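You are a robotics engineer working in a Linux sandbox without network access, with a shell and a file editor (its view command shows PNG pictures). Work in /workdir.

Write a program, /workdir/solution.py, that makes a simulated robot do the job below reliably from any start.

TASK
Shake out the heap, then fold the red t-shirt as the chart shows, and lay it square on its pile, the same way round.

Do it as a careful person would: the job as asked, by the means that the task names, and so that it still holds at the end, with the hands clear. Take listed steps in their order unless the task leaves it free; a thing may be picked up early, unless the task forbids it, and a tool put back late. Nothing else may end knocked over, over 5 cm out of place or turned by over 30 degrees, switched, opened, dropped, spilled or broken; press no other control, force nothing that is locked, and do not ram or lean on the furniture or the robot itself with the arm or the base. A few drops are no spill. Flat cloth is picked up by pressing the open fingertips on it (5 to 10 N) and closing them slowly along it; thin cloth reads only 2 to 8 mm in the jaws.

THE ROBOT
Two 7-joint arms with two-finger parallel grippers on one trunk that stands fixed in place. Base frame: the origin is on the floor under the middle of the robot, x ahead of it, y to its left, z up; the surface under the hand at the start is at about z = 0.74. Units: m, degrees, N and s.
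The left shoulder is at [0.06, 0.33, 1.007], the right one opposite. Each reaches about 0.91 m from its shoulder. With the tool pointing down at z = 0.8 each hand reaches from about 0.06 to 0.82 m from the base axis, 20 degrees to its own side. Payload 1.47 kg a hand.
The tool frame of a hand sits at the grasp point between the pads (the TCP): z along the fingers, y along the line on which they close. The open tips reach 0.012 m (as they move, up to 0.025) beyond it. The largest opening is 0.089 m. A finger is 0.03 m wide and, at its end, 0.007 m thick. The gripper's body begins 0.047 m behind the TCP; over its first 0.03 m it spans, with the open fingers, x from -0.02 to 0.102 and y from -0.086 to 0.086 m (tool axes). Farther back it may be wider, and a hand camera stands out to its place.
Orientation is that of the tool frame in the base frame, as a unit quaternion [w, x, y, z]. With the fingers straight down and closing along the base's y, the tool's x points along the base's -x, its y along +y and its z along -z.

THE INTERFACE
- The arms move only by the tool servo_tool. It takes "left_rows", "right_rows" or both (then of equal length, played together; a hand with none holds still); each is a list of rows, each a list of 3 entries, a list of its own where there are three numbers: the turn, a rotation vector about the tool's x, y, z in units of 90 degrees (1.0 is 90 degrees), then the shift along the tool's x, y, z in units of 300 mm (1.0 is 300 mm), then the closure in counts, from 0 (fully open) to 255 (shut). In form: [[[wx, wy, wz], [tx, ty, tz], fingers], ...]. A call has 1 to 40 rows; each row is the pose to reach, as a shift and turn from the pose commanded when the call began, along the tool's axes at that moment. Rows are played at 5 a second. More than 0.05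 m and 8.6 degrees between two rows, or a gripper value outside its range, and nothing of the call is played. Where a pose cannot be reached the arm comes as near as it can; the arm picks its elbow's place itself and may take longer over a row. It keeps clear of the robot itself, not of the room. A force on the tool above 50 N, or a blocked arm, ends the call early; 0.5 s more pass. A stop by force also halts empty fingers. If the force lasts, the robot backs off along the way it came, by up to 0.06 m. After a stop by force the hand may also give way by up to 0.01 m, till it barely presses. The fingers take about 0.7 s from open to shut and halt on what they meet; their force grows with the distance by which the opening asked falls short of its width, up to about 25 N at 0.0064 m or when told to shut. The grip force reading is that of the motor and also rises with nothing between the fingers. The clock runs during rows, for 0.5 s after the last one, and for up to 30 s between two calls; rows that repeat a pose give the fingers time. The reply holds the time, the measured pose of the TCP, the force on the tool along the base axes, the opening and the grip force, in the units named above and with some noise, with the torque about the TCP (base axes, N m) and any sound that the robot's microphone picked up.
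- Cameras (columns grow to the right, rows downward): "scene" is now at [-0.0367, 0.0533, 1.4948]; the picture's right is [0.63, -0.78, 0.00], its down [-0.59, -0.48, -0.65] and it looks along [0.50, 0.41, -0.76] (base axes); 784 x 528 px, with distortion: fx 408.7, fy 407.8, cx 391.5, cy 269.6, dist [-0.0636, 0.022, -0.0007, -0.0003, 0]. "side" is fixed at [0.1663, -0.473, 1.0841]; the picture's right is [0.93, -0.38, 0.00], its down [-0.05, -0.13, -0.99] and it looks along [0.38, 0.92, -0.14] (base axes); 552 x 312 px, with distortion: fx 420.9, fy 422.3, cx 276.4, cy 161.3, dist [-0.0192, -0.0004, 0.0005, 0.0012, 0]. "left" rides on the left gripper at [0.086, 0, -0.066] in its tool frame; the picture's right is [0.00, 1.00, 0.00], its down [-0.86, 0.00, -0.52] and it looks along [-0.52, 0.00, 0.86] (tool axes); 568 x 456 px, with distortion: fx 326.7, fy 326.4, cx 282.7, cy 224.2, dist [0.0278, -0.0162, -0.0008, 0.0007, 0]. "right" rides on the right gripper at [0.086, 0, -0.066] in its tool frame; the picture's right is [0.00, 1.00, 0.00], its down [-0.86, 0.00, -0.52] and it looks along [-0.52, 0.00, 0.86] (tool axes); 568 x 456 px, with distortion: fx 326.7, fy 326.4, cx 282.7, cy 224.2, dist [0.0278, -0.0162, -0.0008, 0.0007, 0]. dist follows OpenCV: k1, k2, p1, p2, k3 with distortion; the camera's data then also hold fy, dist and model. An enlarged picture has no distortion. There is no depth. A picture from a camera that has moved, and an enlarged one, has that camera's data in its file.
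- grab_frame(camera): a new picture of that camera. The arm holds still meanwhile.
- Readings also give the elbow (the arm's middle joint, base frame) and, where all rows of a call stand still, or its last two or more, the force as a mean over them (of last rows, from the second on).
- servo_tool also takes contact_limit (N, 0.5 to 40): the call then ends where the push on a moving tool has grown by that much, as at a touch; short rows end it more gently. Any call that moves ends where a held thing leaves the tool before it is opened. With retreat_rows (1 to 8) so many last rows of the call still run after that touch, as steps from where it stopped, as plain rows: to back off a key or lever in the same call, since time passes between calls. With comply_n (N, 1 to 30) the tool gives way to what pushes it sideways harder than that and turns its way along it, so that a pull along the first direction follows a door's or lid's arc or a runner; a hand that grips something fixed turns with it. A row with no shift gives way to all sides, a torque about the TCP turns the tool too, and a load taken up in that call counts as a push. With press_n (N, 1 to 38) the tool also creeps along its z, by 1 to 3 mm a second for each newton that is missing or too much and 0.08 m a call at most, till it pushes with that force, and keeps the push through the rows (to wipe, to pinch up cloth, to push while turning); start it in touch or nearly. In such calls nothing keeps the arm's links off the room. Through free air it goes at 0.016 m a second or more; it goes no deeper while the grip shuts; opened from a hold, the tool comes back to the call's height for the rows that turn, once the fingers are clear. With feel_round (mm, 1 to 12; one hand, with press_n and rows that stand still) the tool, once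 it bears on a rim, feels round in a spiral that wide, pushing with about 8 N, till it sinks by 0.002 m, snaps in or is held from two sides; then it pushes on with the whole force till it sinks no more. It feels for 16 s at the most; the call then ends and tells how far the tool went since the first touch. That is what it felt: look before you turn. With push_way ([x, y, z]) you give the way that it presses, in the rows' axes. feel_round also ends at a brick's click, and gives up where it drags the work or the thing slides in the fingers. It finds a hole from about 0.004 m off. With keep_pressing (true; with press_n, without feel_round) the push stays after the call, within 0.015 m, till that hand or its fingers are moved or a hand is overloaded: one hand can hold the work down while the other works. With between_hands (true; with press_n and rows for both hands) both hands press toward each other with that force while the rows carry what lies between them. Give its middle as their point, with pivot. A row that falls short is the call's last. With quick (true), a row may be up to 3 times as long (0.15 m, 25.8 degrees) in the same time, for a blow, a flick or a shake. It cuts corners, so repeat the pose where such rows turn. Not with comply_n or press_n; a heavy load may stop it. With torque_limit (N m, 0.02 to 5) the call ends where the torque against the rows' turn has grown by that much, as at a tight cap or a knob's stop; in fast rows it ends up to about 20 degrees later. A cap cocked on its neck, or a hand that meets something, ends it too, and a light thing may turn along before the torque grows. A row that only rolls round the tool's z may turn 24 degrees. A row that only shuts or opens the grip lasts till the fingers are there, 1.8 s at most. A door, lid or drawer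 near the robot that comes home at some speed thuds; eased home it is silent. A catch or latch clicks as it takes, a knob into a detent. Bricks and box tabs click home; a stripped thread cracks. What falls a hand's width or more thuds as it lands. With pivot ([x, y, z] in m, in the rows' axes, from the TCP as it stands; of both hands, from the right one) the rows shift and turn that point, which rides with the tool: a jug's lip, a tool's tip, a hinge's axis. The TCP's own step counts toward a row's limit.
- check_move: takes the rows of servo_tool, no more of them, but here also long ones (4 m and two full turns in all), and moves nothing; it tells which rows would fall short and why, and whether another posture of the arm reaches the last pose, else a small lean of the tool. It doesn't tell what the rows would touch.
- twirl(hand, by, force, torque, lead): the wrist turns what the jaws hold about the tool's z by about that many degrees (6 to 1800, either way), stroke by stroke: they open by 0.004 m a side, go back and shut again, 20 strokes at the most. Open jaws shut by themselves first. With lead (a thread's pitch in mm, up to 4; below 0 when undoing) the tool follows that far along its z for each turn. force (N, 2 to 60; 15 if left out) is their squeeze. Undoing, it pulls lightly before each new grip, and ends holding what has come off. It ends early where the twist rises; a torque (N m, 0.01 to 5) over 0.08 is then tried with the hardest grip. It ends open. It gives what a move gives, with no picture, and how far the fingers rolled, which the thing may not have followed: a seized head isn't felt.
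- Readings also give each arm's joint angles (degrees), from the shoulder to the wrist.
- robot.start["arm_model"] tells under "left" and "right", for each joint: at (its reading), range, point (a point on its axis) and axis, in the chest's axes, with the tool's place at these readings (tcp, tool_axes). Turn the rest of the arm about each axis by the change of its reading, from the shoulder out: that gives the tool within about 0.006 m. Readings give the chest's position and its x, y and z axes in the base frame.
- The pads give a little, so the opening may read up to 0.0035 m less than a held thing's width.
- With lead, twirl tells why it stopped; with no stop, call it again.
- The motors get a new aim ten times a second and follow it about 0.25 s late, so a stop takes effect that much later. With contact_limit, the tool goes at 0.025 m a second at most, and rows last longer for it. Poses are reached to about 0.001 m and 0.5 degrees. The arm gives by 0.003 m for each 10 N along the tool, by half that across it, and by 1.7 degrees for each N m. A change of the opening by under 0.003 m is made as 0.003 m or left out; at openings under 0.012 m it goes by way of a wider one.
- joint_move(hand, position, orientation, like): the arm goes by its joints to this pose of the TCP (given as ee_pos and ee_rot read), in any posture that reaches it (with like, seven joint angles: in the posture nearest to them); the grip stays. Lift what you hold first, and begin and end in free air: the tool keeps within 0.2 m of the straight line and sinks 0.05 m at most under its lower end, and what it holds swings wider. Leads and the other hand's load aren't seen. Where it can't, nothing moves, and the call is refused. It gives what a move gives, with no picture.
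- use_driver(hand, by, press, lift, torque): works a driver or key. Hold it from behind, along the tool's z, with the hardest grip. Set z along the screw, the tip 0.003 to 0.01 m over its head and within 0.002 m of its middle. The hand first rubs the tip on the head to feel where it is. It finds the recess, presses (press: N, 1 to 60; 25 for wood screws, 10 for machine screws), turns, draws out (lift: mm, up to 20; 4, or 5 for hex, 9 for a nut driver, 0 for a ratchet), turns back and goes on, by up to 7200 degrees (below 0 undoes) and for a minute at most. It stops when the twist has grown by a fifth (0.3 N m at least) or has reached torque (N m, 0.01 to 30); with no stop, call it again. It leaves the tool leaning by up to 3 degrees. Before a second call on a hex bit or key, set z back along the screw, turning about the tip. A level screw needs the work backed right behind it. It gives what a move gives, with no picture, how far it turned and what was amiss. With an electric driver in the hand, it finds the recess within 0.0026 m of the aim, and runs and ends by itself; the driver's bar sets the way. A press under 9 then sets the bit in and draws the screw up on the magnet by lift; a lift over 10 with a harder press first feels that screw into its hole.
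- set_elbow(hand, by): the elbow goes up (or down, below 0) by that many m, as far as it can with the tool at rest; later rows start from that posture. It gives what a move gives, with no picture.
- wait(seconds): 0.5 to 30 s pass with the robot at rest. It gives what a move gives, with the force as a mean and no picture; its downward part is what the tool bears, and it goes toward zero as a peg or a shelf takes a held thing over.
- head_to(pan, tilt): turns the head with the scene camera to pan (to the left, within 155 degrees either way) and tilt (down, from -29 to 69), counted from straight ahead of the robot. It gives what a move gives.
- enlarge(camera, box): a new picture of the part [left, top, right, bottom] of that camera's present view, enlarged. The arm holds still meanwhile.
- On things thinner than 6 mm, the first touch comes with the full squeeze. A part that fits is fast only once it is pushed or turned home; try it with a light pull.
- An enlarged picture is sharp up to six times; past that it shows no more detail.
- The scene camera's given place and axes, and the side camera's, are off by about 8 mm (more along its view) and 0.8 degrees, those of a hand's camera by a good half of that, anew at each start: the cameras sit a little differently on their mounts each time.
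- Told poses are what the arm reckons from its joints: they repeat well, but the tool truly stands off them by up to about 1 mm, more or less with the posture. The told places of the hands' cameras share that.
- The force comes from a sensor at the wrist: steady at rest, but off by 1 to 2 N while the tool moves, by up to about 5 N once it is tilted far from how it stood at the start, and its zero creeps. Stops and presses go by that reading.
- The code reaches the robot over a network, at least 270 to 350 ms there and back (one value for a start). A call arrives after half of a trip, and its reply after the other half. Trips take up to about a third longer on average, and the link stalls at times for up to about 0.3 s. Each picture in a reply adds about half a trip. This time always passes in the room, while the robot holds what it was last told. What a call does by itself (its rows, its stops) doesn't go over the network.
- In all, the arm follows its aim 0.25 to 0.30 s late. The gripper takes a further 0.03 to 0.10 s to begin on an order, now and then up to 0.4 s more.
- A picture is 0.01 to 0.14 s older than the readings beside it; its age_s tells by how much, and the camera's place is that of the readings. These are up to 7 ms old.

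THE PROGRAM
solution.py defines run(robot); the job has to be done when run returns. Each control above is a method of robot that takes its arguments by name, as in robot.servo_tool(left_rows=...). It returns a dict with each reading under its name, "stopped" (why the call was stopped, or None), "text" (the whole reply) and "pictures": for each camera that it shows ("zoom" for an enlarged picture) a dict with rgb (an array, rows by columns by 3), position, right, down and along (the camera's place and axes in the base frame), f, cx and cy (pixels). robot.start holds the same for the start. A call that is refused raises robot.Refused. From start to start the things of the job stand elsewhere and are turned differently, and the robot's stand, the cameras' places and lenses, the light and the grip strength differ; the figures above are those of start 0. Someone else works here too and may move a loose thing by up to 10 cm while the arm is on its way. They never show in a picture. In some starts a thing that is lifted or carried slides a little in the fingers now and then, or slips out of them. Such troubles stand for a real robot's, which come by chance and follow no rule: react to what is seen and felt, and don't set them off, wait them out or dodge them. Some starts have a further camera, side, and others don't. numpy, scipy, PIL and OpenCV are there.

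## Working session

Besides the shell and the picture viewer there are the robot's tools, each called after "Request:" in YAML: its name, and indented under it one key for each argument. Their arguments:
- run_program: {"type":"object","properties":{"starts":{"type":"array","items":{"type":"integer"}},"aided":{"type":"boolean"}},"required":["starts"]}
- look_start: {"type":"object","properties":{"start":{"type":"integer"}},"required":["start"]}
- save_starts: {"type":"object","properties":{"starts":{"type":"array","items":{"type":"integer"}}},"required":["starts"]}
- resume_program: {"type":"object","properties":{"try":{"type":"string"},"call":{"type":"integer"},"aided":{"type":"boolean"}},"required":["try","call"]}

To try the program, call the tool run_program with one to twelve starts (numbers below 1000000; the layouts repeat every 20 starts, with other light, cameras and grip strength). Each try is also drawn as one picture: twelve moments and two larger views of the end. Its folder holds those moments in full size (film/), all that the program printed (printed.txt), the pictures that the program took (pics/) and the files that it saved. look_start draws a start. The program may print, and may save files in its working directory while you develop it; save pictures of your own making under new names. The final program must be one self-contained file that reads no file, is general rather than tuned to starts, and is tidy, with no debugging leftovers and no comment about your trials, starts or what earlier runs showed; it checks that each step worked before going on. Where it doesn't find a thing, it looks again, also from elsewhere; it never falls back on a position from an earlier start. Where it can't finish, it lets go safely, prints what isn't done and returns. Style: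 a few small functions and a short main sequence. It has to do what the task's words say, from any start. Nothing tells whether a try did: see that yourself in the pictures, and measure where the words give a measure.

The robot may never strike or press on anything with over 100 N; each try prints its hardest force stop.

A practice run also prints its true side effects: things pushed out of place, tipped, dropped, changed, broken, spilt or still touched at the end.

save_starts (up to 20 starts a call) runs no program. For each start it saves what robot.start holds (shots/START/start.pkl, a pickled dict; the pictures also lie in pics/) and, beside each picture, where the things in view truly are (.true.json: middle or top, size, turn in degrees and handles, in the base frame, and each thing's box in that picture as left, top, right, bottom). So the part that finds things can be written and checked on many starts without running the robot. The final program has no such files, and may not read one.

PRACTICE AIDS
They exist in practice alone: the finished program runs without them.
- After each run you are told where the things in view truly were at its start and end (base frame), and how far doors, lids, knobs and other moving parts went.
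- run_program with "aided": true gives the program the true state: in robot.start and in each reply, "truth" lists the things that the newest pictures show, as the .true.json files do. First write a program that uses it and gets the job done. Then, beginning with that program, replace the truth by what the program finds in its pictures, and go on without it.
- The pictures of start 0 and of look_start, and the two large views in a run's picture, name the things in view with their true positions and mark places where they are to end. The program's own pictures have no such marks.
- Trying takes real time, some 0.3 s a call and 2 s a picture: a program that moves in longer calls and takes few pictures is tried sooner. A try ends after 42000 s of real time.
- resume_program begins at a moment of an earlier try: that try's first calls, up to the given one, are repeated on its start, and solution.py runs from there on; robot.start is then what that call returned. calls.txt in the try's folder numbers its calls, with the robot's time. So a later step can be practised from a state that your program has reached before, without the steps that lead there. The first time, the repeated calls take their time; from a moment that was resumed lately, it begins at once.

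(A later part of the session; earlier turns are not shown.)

View /workdir/dev/m1.png

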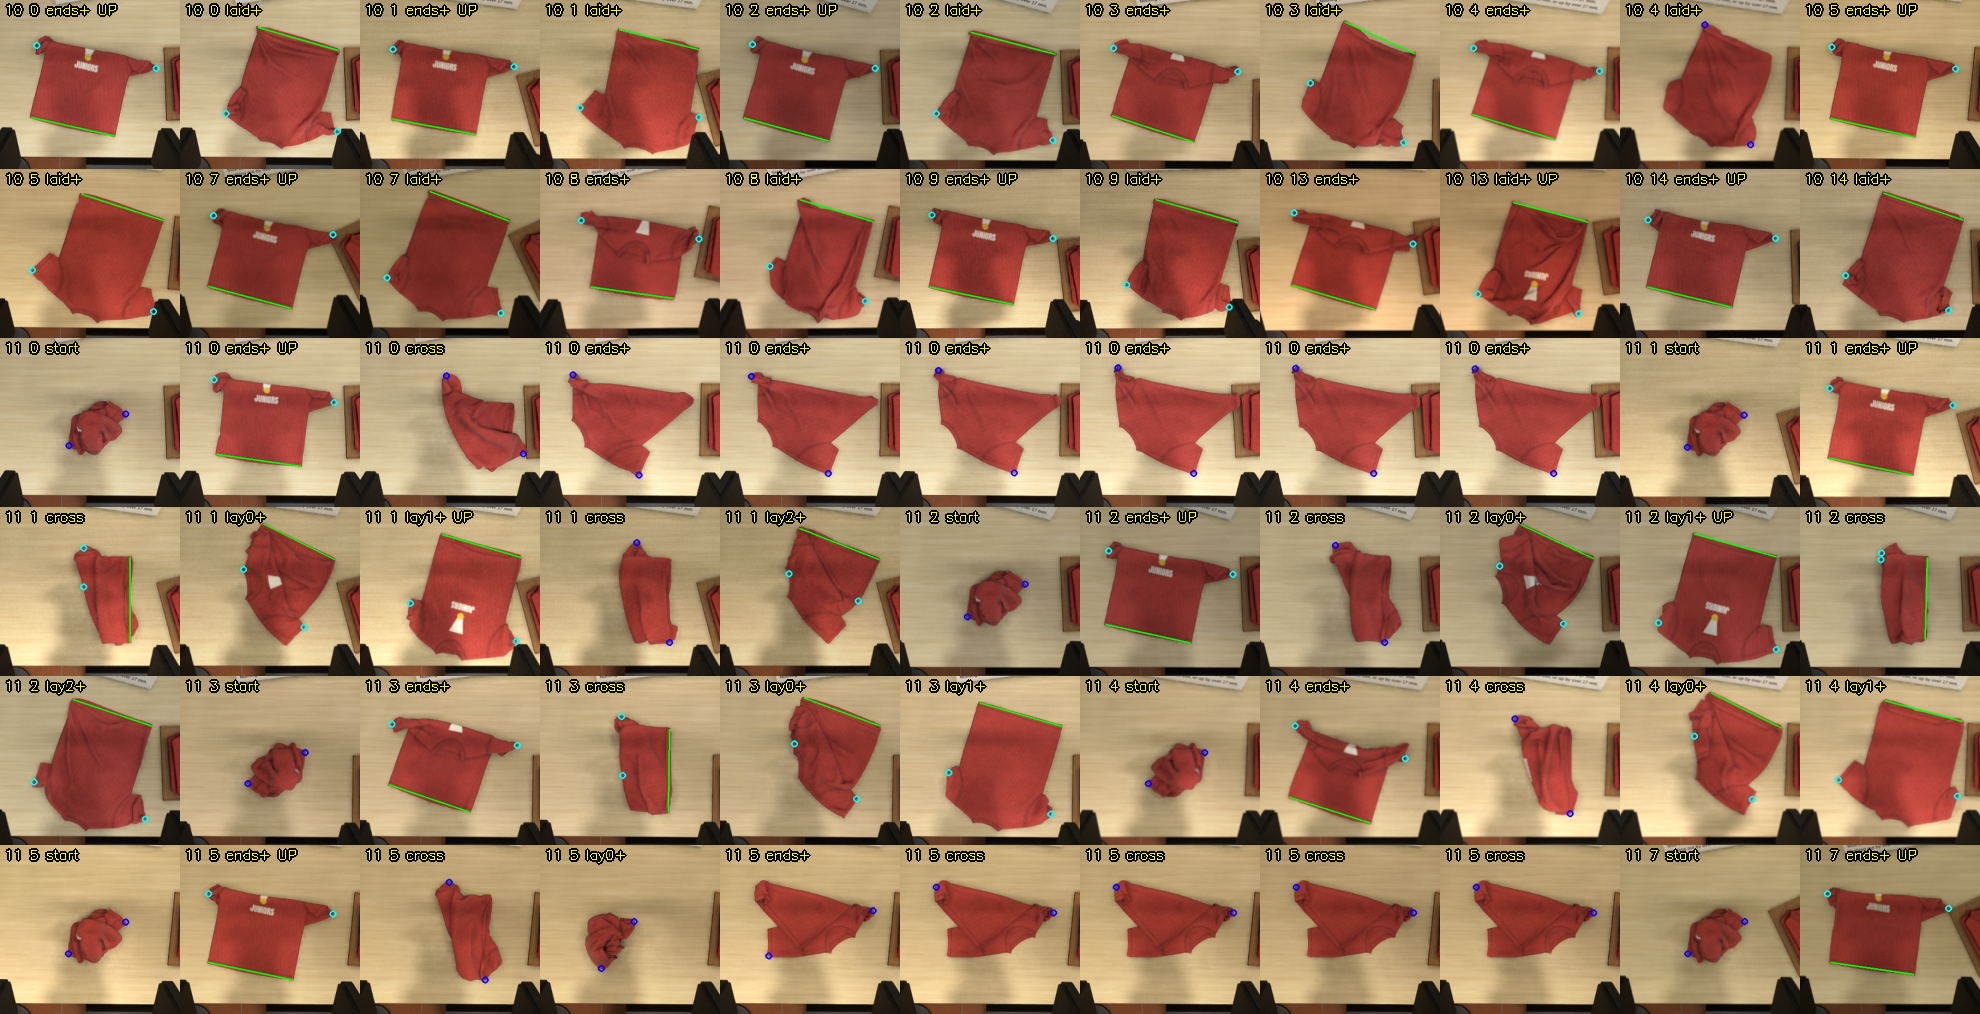

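View /workdir/dev/m2.png

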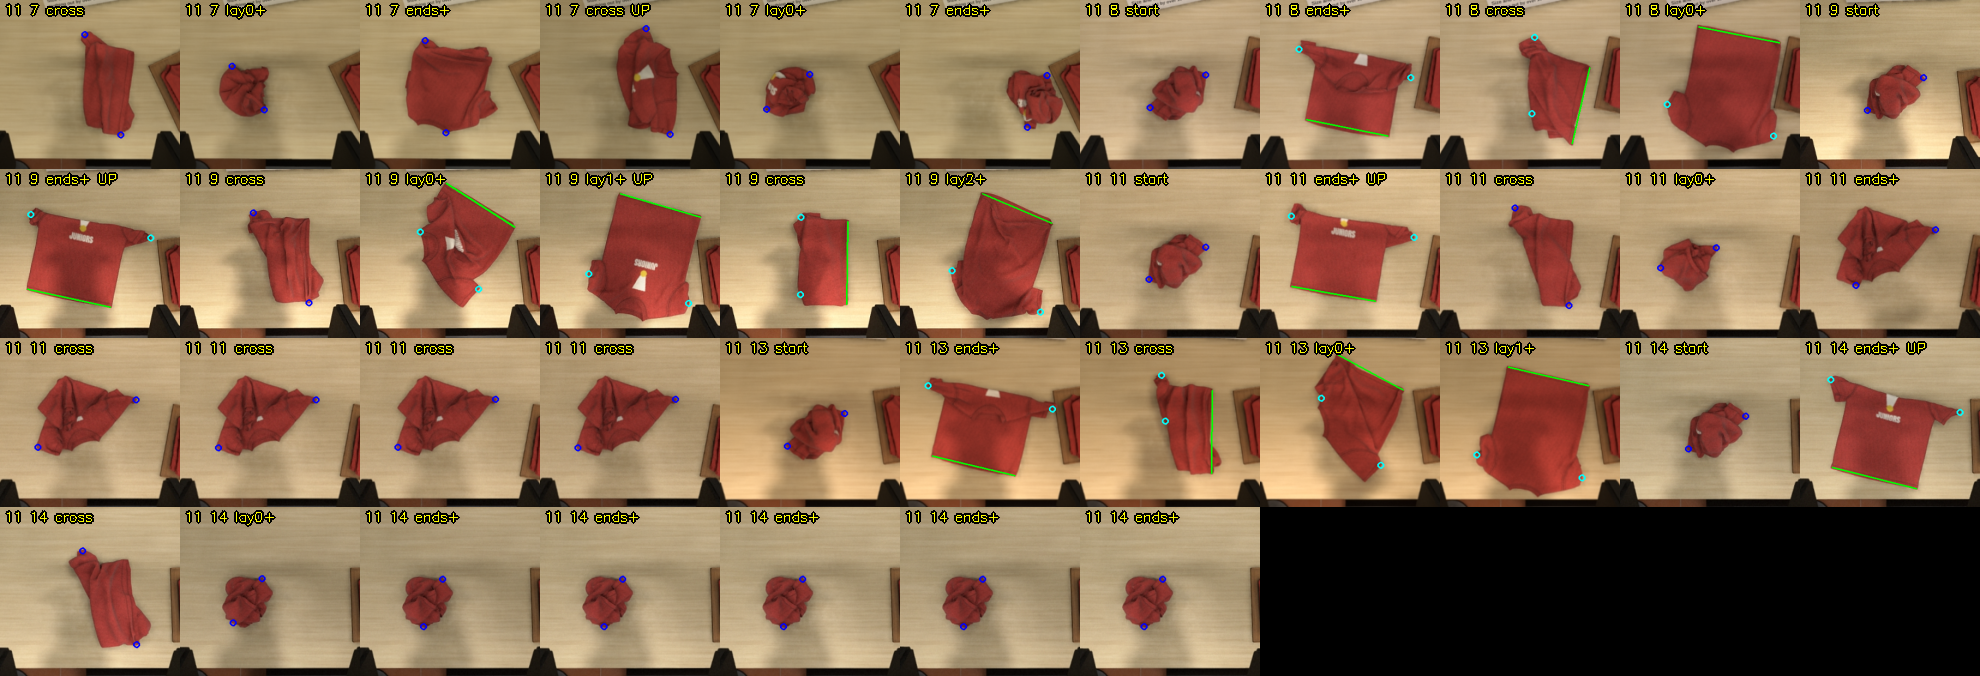

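```bash
cd /workdir; cat dev/mk.sh; wc -l dev/p/*.py; cat dev/p/a_motion.py
```

```text
#!/bin/bash
cd /workdir/dev/p; cat a_motion.py b_sight.py c_job.py z_dev.py v.py > ${1:-/workdir/solution.py}
  149 dev/p/a_motion.py
  227 dev/p/b_sight.py
  346 dev/p/c_job.py
   20 dev/p/v.py
   18 dev/p/z_dev.py
  760 total
"""Shake out a heaped t-shirt, fold it as the chart shows and lay it on its pile."""
from collections import namedtuple

import cv2
import numpy as np
from scipy import ndimage, optimize
from scipy.spatial.transform import Rotation, Slerp

HANDS = ('left', 'right')
SIGN = {'left': 1, 'right': -1}
SHOULDER = {'left': np.array([0.06, 0.33, 1.007]), 'right': np.array([0.06, -0.33, 1.007])}
TABLE = 0.74
DOWN = Rotation.from_euler('x', 180, degrees=True)
WRIST, WRIST_REACH = 0.26, (0.24, 0.69)
GRIP_COUNTS = [255, 210, 170, 130, 80, 0]
GRIP_GAP = [0.0, 0.0155, 0.0296, 0.0435, 0.061, 0.089]
GRIP_TIP = [0.0245, 0.0253, 0.0249, 0.0237, 0.0208, 0.0122]

Pose = namedtuple('Pose', 'tip rot gap')


class Setback(Exception):
    """A step did not go as planned."""


def unit(angle):
    return np.array([np.cos(np.radians(angle)), np.sin(np.radians(angle))])


def bearing(vector):
    return float(np.degrees(np.arctan2(vector[1], vector[0])))


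def wrap(angle, period=360):
    return (angle + period / 2) % period - period / 2


def norm(vector):
    return np.linalg.norm(vector, axis=-1)


def leaning(toward, angle):
    """The turn that swings downward fingers by angle toward that bearing."""
    return Rotation.from_rotvec(np.r_[unit(toward - 90), 0] * angle, degrees=True)


def radial(hand, xy):
    return bearing(xy[:2] - SHOULDER[hand][:2])


def lean_needed(hand, tip, rot=DOWN):
    """How far the fingers must lean away from the shoulder (or toward it, below 0) for the wrist to reach."""
    leans = np.array(sorted(range(-30, 76), key=abs))
    wrists = tip - leaning(radial(hand, tip), leans[:, None]).apply(rot.apply([0, 0, WRIST]))
    reach = norm(wrists - SHOULDER[hand])
    return leans[np.argmin(np.abs(reach - np.clip(reach, *WRIST_REACH)))]


def pose(hand, xy, height, heading, gap=0.0, toward=0.0, lean=0.0):
    """Fingertips at height over the table, the camera's side at heading, leaning as asked and as reach needs."""
    tip = np.r_[xy, TABLE + height]
    rot = leaning(toward, lean) * Rotation.from_euler('z', heading, degrees=True) * DOWN
    rot = leaning(radial(hand, tip), lean_needed(hand, tip, rot)) * rot
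    across, along = np.abs(rot.as_matrix()[2, :2])
    return Pose(tip + [0, 0, 0.011 * across + (gap / 2 + 0.007) * along], rot, gap)


def tcp(p):
    return p.tip - p.rot.apply([0, 0, np.interp(p.gap, GRIP_GAP, GRIP_TIP)])


def shifted(p, by, gap=None):
    return Pose(p.tip + by, p.rot, p.gap if gap is None else gap)


class Arms:
    """Plays paths given in the base frame and keeps track of the commanded poses."""

    def __init__(self, robot):
        self.robot, self.state = robot, robot.start
        self.at = {hand: Pose(None, None, GRIP_GAP[-1]) for hand in HANDS}
        self.resync(HANDS)

    def measured(self, hand):
        rot, gap = Rotation.from_quat(np.roll(self.state[hand + '_ee_rot'], -1)), self.at[hand].gap
        return Pose(self.state[hand + '_ee_pos'] + rot.apply([0, 0, np.interp(gap, GRIP_GAP, GRIP_TIP)]), rot, gap)

    def resync(self, hands):
        self.at.update({hand: self.measured(hand) for hand in hands})

    def force(self, hand):
        return np.array(self.state[hand + '_ft_force'])

    def holds(self, hand):
        return self.state[hand + '_opening'] > 0.001

    def jump(self, hand, goal):
        """Goes to the goal by the joints, ending with the elbow up."""
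        self.state = self.robot.joint_move(hand=hand, position=tcp(goal).tolist(), orientation=np.roll(goal.rot.as_quat(), 1).tolist(),
                                           like=[-20 * SIGN[hand], -20, 0, 100, 0, 80, 0])
        self.resync([hand])
        log('  jump', hand, self.state['time'], np.round(self.state[hand + '_joint angles']))  # DEV

    def raise_elbows(self):
        for hand in HANDS:
            if abs(self.state[hand + '_joint angles'][2]) > 30:
                try:
                    self.jump(hand, self.at[hand])
                except self.robot.Refused as why:
                    log('  jump refused', str(why)[:200])  # DEV
                    pass

    def steps(self, legs, speed):
        """Cuts legs ({hand: Pose}, optionally with 'speed' or 'rows') into rows of 0.2 s."""
        now = {hand: self.at[hand] for hand in HANDS if any(hand in leg for leg in legs)}
        path = []
        for leg in legs:
            goal = {hand: leg.get(hand, now[hand]) for hand in now}
            length = max(max(norm(tcp(goal[h]) - tcp(now[h])), 0.34 * (goal[h].rot * now[h].rot.inv()).magnitude())
                         for h in now)
            count = max(leg.get('rows', 1), int(np.ceil(5 * length / leg.get('speed', speed))))
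            turns = {h: Slerp([0, 1], Rotation.concatenate([now[h].rot, goal[h].rot])) for h in now}
            path += [{h: Pose(now[h].tip * (1 - t) + goal[h].tip * t, turns[h](t), now[h].gap * (1 - t) + goal[h].gap * t)
                      for h in now} for t in np.arange(1, count + 1) / count]
            now = goal
        return path

    def move(self, *legs, speed=0.22):
        path = self.steps(legs, speed)
        for first in range(0, len(path), 40):
            self.play(path[first:first + 40])

    def play(self, path):
        call = {}
        for hand in path[0]:
            poses = [self.at[hand]] + [step[hand] for step in path]
            back = poses[0].rot.inv()
            call[hand + '_rows'] = [[((back * p.rot).as_rotvec(degrees=True) / 90).tolist(),
                                     (back.apply(tcp(p) - tcp(poses[0])) / 0.3).tolist(),
                                     round(float(np.interp(p.gap, GRIP_GAP, GRIP_COUNTS)))] for p in poses[1:]]
            if any(norm(tcp(a) - tcp(b)) > 0.0495 or (a.rot * b.rot.inv()).magnitude() > 0.148 for a, b in zip(poses, poses[1:])):
                call['quick'] = True
        self.state = self.robot.servo_tool(**call)
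        self.at.update(path[-1])
        astray = max(norm(self.measured(hand).tip - self.at[hand].tip) for hand in path[0]) > 0.025
        note(self, path, call, astray)  # DEV
        self.resync([hand for hand in path[0] if self.state['stopped'] or astray or self.at[hand].tip[2] > TABLE + 0.1])
        if self.state['stopped'] or astray:
            raise Setback(self.state['stopped'] or 'a move fell short')
```

```bash
cd /workdir; cat dev/p/b_sight.py
```

```text
# ---------------------------------------------------------------- seeing

CELL = 0.002
PLAN = np.dstack(np.meshgrid(np.arange(0.12, 0.86, CELL), np.arange(-0.2, 1.0, CELL), indexing='ij'))
CAMERA = np.array([0.086, 0.0, -0.09])
FOLDED = np.array([0.22, 0.18])
# Half the shirt's outline, as (down from the collar, out from the middle).
NECK, SHOULDER_END, CUFF_TOP, CUFF_FOOT, ARMPIT, HEM = HALF_OUTLINE = np.array(
    [(0.0, 0.047), (0.035, 0.125), (0.105, 0.228), (0.188, 0.176), (0.168, 0.15), (0.425, 0.15)])
OUTLINE = np.vstack([[(0.014, 0.0)], HALF_OUTLINE, HALF_OUTLINE[::-1] * [1, -1]])


class Frame(namedtuple('Frame', 'origin angle')):
    """A place and direction on the table; its own points are (along, to the left)."""

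    def world(self, points):
        return self.origin + np.asarray(points) @ [unit(self.angle), unit(self.angle + 90)]

    def own(self, points):
        return (points - self.origin) @ np.transpose([unit(self.angle), unit(self.angle + 90)])


def project(picture, points, skew=(0.0, 0.0)):
    """Pixels of base-frame points; skew is the error of the camera's aim."""
    local = (points - picture['position']) @ np.transpose([picture['right'], picture['down'], picture['along']])
    local = local @ Rotation.from_rotvec([*skew, 0]).as_matrix()
    flat = np.clip(local[..., :2] / np.maximum(local[..., 2:], 1e-3), -1.5, 1.5)
    k1, k2 = picture.get('dist', (0, 0))[:2]
    r2 = np.sum(flat ** 2, -1, keepdims=True)
    return flat * (1 + k1 * r2 + k2 * r2 ** 2) * [picture['f'], picture.get('fy', picture['f'])] + [picture['cx'], picture['cy']]


def rectify(picture, points, skew=(0.0, 0.0)):
    pixels = project(picture, points, skew).astype(np.float32)
    return cv2.remap(picture['rgb'], pixels, None, cv2.INTER_LINEAR)


def cloth_and_print(image):
    """Masks of the red cloth (with what it encloses) and of the light print on it."""
    r, g, b = np.moveaxis(cv2.GaussianBlur(image.astype(np.float32), (0, 0), 0.6), -1, 0)
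    red = ndimage.binary_opening((r > 1.9 * g + 3) & (g < 1.45 * b + 6))
    cloth = ndimage.binary_fill_holes(ndimage.binary_closing(red))
    return cloth, cloth & (g > 0.6 * r) & (b > 0.6 * r)


def pieces(mask):
    labels, count = ndimage.label(mask)
    return [labels == k for k in range(1, count + 1) if np.sum(labels == k) * CELL ** 2 > 0.004]


def border(mask):
    """The outer edge of a mask as points on the table, anticlockwise."""
    cells = max(cv2.findContours(mask.astype(np.uint8), cv2.RETR_EXTERNAL, cv2.CHAIN_APPROX_NONE)[0], key=len)[:, 0]
    return ndimage.gaussian_filter1d(PLAN[cells[:, 1], cells[:, 0]], 1.0, axis=0, mode='wrap')


def area_of(polygon):
    cells = (polygon - PLAN[0, 0])[:, ::-1] / CELL
    return cv2.fillPoly(np.zeros(PLAN.shape[:2], np.uint8), [np.round(cells * 16).astype(np.int32)], 1, shift=4) > 0


def depth(mask):
    """Signed distance from the mask's edge, above 0 inside."""
    return CELL * (ndimage.distance_transform_edt(mask) - ndimage.distance_transform_edt(~mask))


def sample(field, points):
    return ndimage.map_coordinates(field, ((points - PLAN[0, 0]) / CELL).T, order=1, mode='nearest')


def along(polygon, step=0.006):
    return np.vstack([np.linspace(a, b, max(int(norm(b - a) / step), 1), endpoint=False)
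                      for a, b in zip(polygon, np.roll(polygon, -1, 0))])


def fit_outline(mask, points, guess):
    """The frame in which these points of the outline best follow the mask's edge."""
    field = depth(mask)
    best = optimize.least_squares(lambda p: sample(field, Frame(p[:2], p[2]).world(points)), [*guess.origin, guess.angle],
                                  x_scale=[1, 1, 300], loss='cauchy', f_scale=0.004, diff_step=1e-3).x
    return Frame(best[:2], best[2])


def edge_from(mask, frame, point, way):
    """Where the cloth ends when going that way from the point, all in the frame's own terms."""
    ray = point + np.arange(0, 0.5, 0.001)[:, None] * unit(way)
    inside = ray[sample(mask * 1.0, frame.world(ray)) > 0.5]
    if not len(inside):
        raise Setback('the shirt is not where it was laid')
    return inside[-1]


def corners(edge, arm=18):
    """Indices of the edge's convex corners, and the angle at every point."""
    ahead, behind = np.roll(edge, -arm, 0) - edge, np.roll(edge, arm, 0) - edge
    angle = np.degrees(np.arctan2(behind[:, 1], behind[:, 0]) - np.arctan2(ahead[:, 1], ahead[:, 0])) % 360
    return np.flatnonzero((angle == ndimage.minimum_filter1d(angle, arm, mode='wrap')) & (angle < 135)), angle


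def find_hem(edge):
    """The two square corners with a straight edge of the hem's length between them, if they show."""
    best, found = 1.3, None
    indices = corners(edge)[0]
    for i in indices:
        ring = np.roll(edge, -i, 0)
        for j in (indices - i) % len(edge):
            if not 0.2 < norm(ring[j] - ring[0]) < 0.33 or j > len(edge) / 2:
                continue
            own = Frame(ring[0], bearing(ring[j] - ring[0])).own(ring)
            slants = [bearing(own[-k]) - 90 for k in (25, 55)] + [bearing(own[(j + k) % len(own)] - own[j]) - 90 for k in (25, 55)]
            misfit = abs(own[j, 0] - 2 * HEM[1]) / 0.06 + np.abs(own[:j, 1]).max() / 0.04 + np.abs(slants).sum() / 80
            if misfit < best:
                best, found = misfit, (ring[0], ring[j])
    log('  hem misfit', round(best, 2), found)  # DEV
    return found


def find_ends(edge, toward=None):
    """The two corners that lie farthest apart, or the one farthest toward that bearing and the one farthest from it."""
    sharpness = np.clip(135 - corners(edge)[1], 0, 60) * 0.0004
    score = norm(edge[:, None] - edge) + sharpness
    first = np.argmax(sharpness + (score.max(1) if toward is None else edge @ unit(toward)))
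    return edge[[first, np.argmax(score[first])]]


def find_cuffs(edge, hem):
    """The outermost point on either side, away from the hem."""
    own = Frame(hem[0], bearing(hem[1] - hem[0])).own(edge)
    return edge[[np.argmax(own[:, 0] * side + (own[:, 1] > 0.17)) for side in (-1, 1)]]


Pile = namedtuple('Pile', 'frame size height')


def rectangle(frame, size):
    return frame.world(np.array([(1, 1), (-1, 1), (-1, -1), (1, -1)]) * size / 2)


def find_ball(image, area):
    """The middle of the print's yellow ball within that area, or None."""
    g, b = np.moveaxis(cv2.GaussianBlur(image.astype(np.float32), (0, 0), 1.0), -1, 0)[1:]
    yellow = (g - b) * ndimage.binary_erosion(area, iterations=7)
    peak = np.unravel_index(np.argmax(yellow), yellow.shape)
    ball = (yellow > 0.6 * yellow[peak]) & (norm(PLAN - PLAN[peak]) < 0.025)
    return PLAN[ball].mean(0) if g[peak] > 1.6 * b[peak] + 10 and 20 < ball.sum() < 200 else None


def folded_shirt(image):
    """Frame (toward the collar), size and print's ball of a neat folded shirt lying face up, or None."""
    for piece in pieces(cloth_and_print(image)[0]):
        hull = cv2.convexHull(border(piece).astype(np.float32))[:, 0]
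        centre, size, angle = cv2.minAreaRect(hull)
        size, angle = (size, angle) if size[0] > size[1] else (size[::-1], angle + 90)
        ball = find_ball(image, area_of(hull))
        if ball is not None and np.abs(size - FOLDED).max() < 0.04 and cv2.contourArea(hull) > 0.87 * np.prod(size):
            angle += 180 * ((ball - centre) @ unit(angle) > 0)
            return Frame(np.array(centre), wrap(angle)), np.array(size), ball
    return None


class Eyes:
    """Looks down with the left hand's camera."""

    def __init__(self, arms):
        self.arms, self.skew, self.pile, self.image = arms, (0.0, 0.0), None, None

    def plan(self, picture, height):
        return rectify(picture, np.dstack([PLAN, np.full(PLAN.shape[:2], TABLE + height)]), self.skew)

    def viewpoint(self, xy, height=0.56, heading=0.0):
        view = pose('left', xy, height, heading, GRIP_GAP[-1], heading, 25)
        return pose('left', xy - view.rot.apply(CAMERA)[:2] + 0.05 * unit(heading), height - 0.11, heading, GRIP_GAP[-1], heading, 25)

    def picture(self, view, *first):
        self.arms.move(*first, {'left': view, 'right': PARKED, 'speed': 0.55}, {'rows': 2})
        reply = self.arms.robot.grab_frame(camera='left')
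        log('PIC'); truth_of(reply)  # DEV
        return reply['pictures']['left']

    def find_pile(self):
        for xy in ((0.4, 0.2), (0.4, 0.0), (0.5, 0.55)):
            first = self.picture(self.viewpoint(np.array(xy), 0.62))
            seen = folded_shirt(self.plan(first, 0.05))
            if seen:
                break
        else:
            raise Setback('the pile is not to be seen')
        middle = seen[0].origin
        pictures = [first] + [self.picture(self.viewpoint(middle, 0.55, radial('left', middle) + turn)) for turn in (-50, 80)]
        found = [folded_shirt(self.plan(picture, 0.05)) for picture in pictures]
        if None in found:
            raise Setback('the pile is not to be seen')
        pixels = [project(picture, np.r_[shirt[2], TABLE + 0.05], self.skew) for picture, shirt in zip(pictures, found)]
        solved = optimize.least_squares(
            lambda p: np.ravel([project(picture, p[:3], p[3:]) - pixel for picture, pixel in zip(pictures, pixels)]),
            [*middle, TABLE + 0.05, 0, 0]).x
        self.skew, height = solved[3:], solved[2] - TABLE
        self.pile = Pile(*folded_shirt(self.plan(pictures[-1], height))[:2], height)
        log('pile', self.pile, 'skew', self.skew)  # DEV

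    def shirt(self, xy=(0.42, 0.46), height=0.62, level=0.005):
        """The mask of the loose shirt."""
        for place in (xy, (0.44, 0.75), (0.44, 0.15)):
            self.image = self.plan(self.picture(self.viewpoint(np.array(place), height)), level)
            cloth = cloth_and_print(self.image)[0]
            off_pile = -depth(area_of(rectangle(*self.pile[:2])))
            found = [piece for piece in pieces(cloth & (off_pile > 0.012) & ~self.shadow()) if (off_pile[piece] > 0.08).any()]
            if found:
                mask = max(found, key=lambda piece: np.sum(off_pile[piece]))
                self.arms.raise_elbows()
                return mask
        raise Setback('the shirt is not to be seen')

    def face_up(self, mask):
        return find_ball(self.image, depth(depth(mask) > -0.03) > 0.03) is not None

    def shadow(self):
        """The part of the table that the pile hides from the camera."""
        view = self.arms.at['left']
        eye = view.tip + view.rot.apply(CAMERA)
        top = rectangle(self.pile.frame, self.pile.size + 0.024)
        return area_of(eye[:2] + (top - eye[:2]) / (1 - self.pile.height / (eye[2] - TABLE)))


PARKED = pose('right', np.array([0.4, -0.22]), 0.33, 20, GRIP_GAP[-1])
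```

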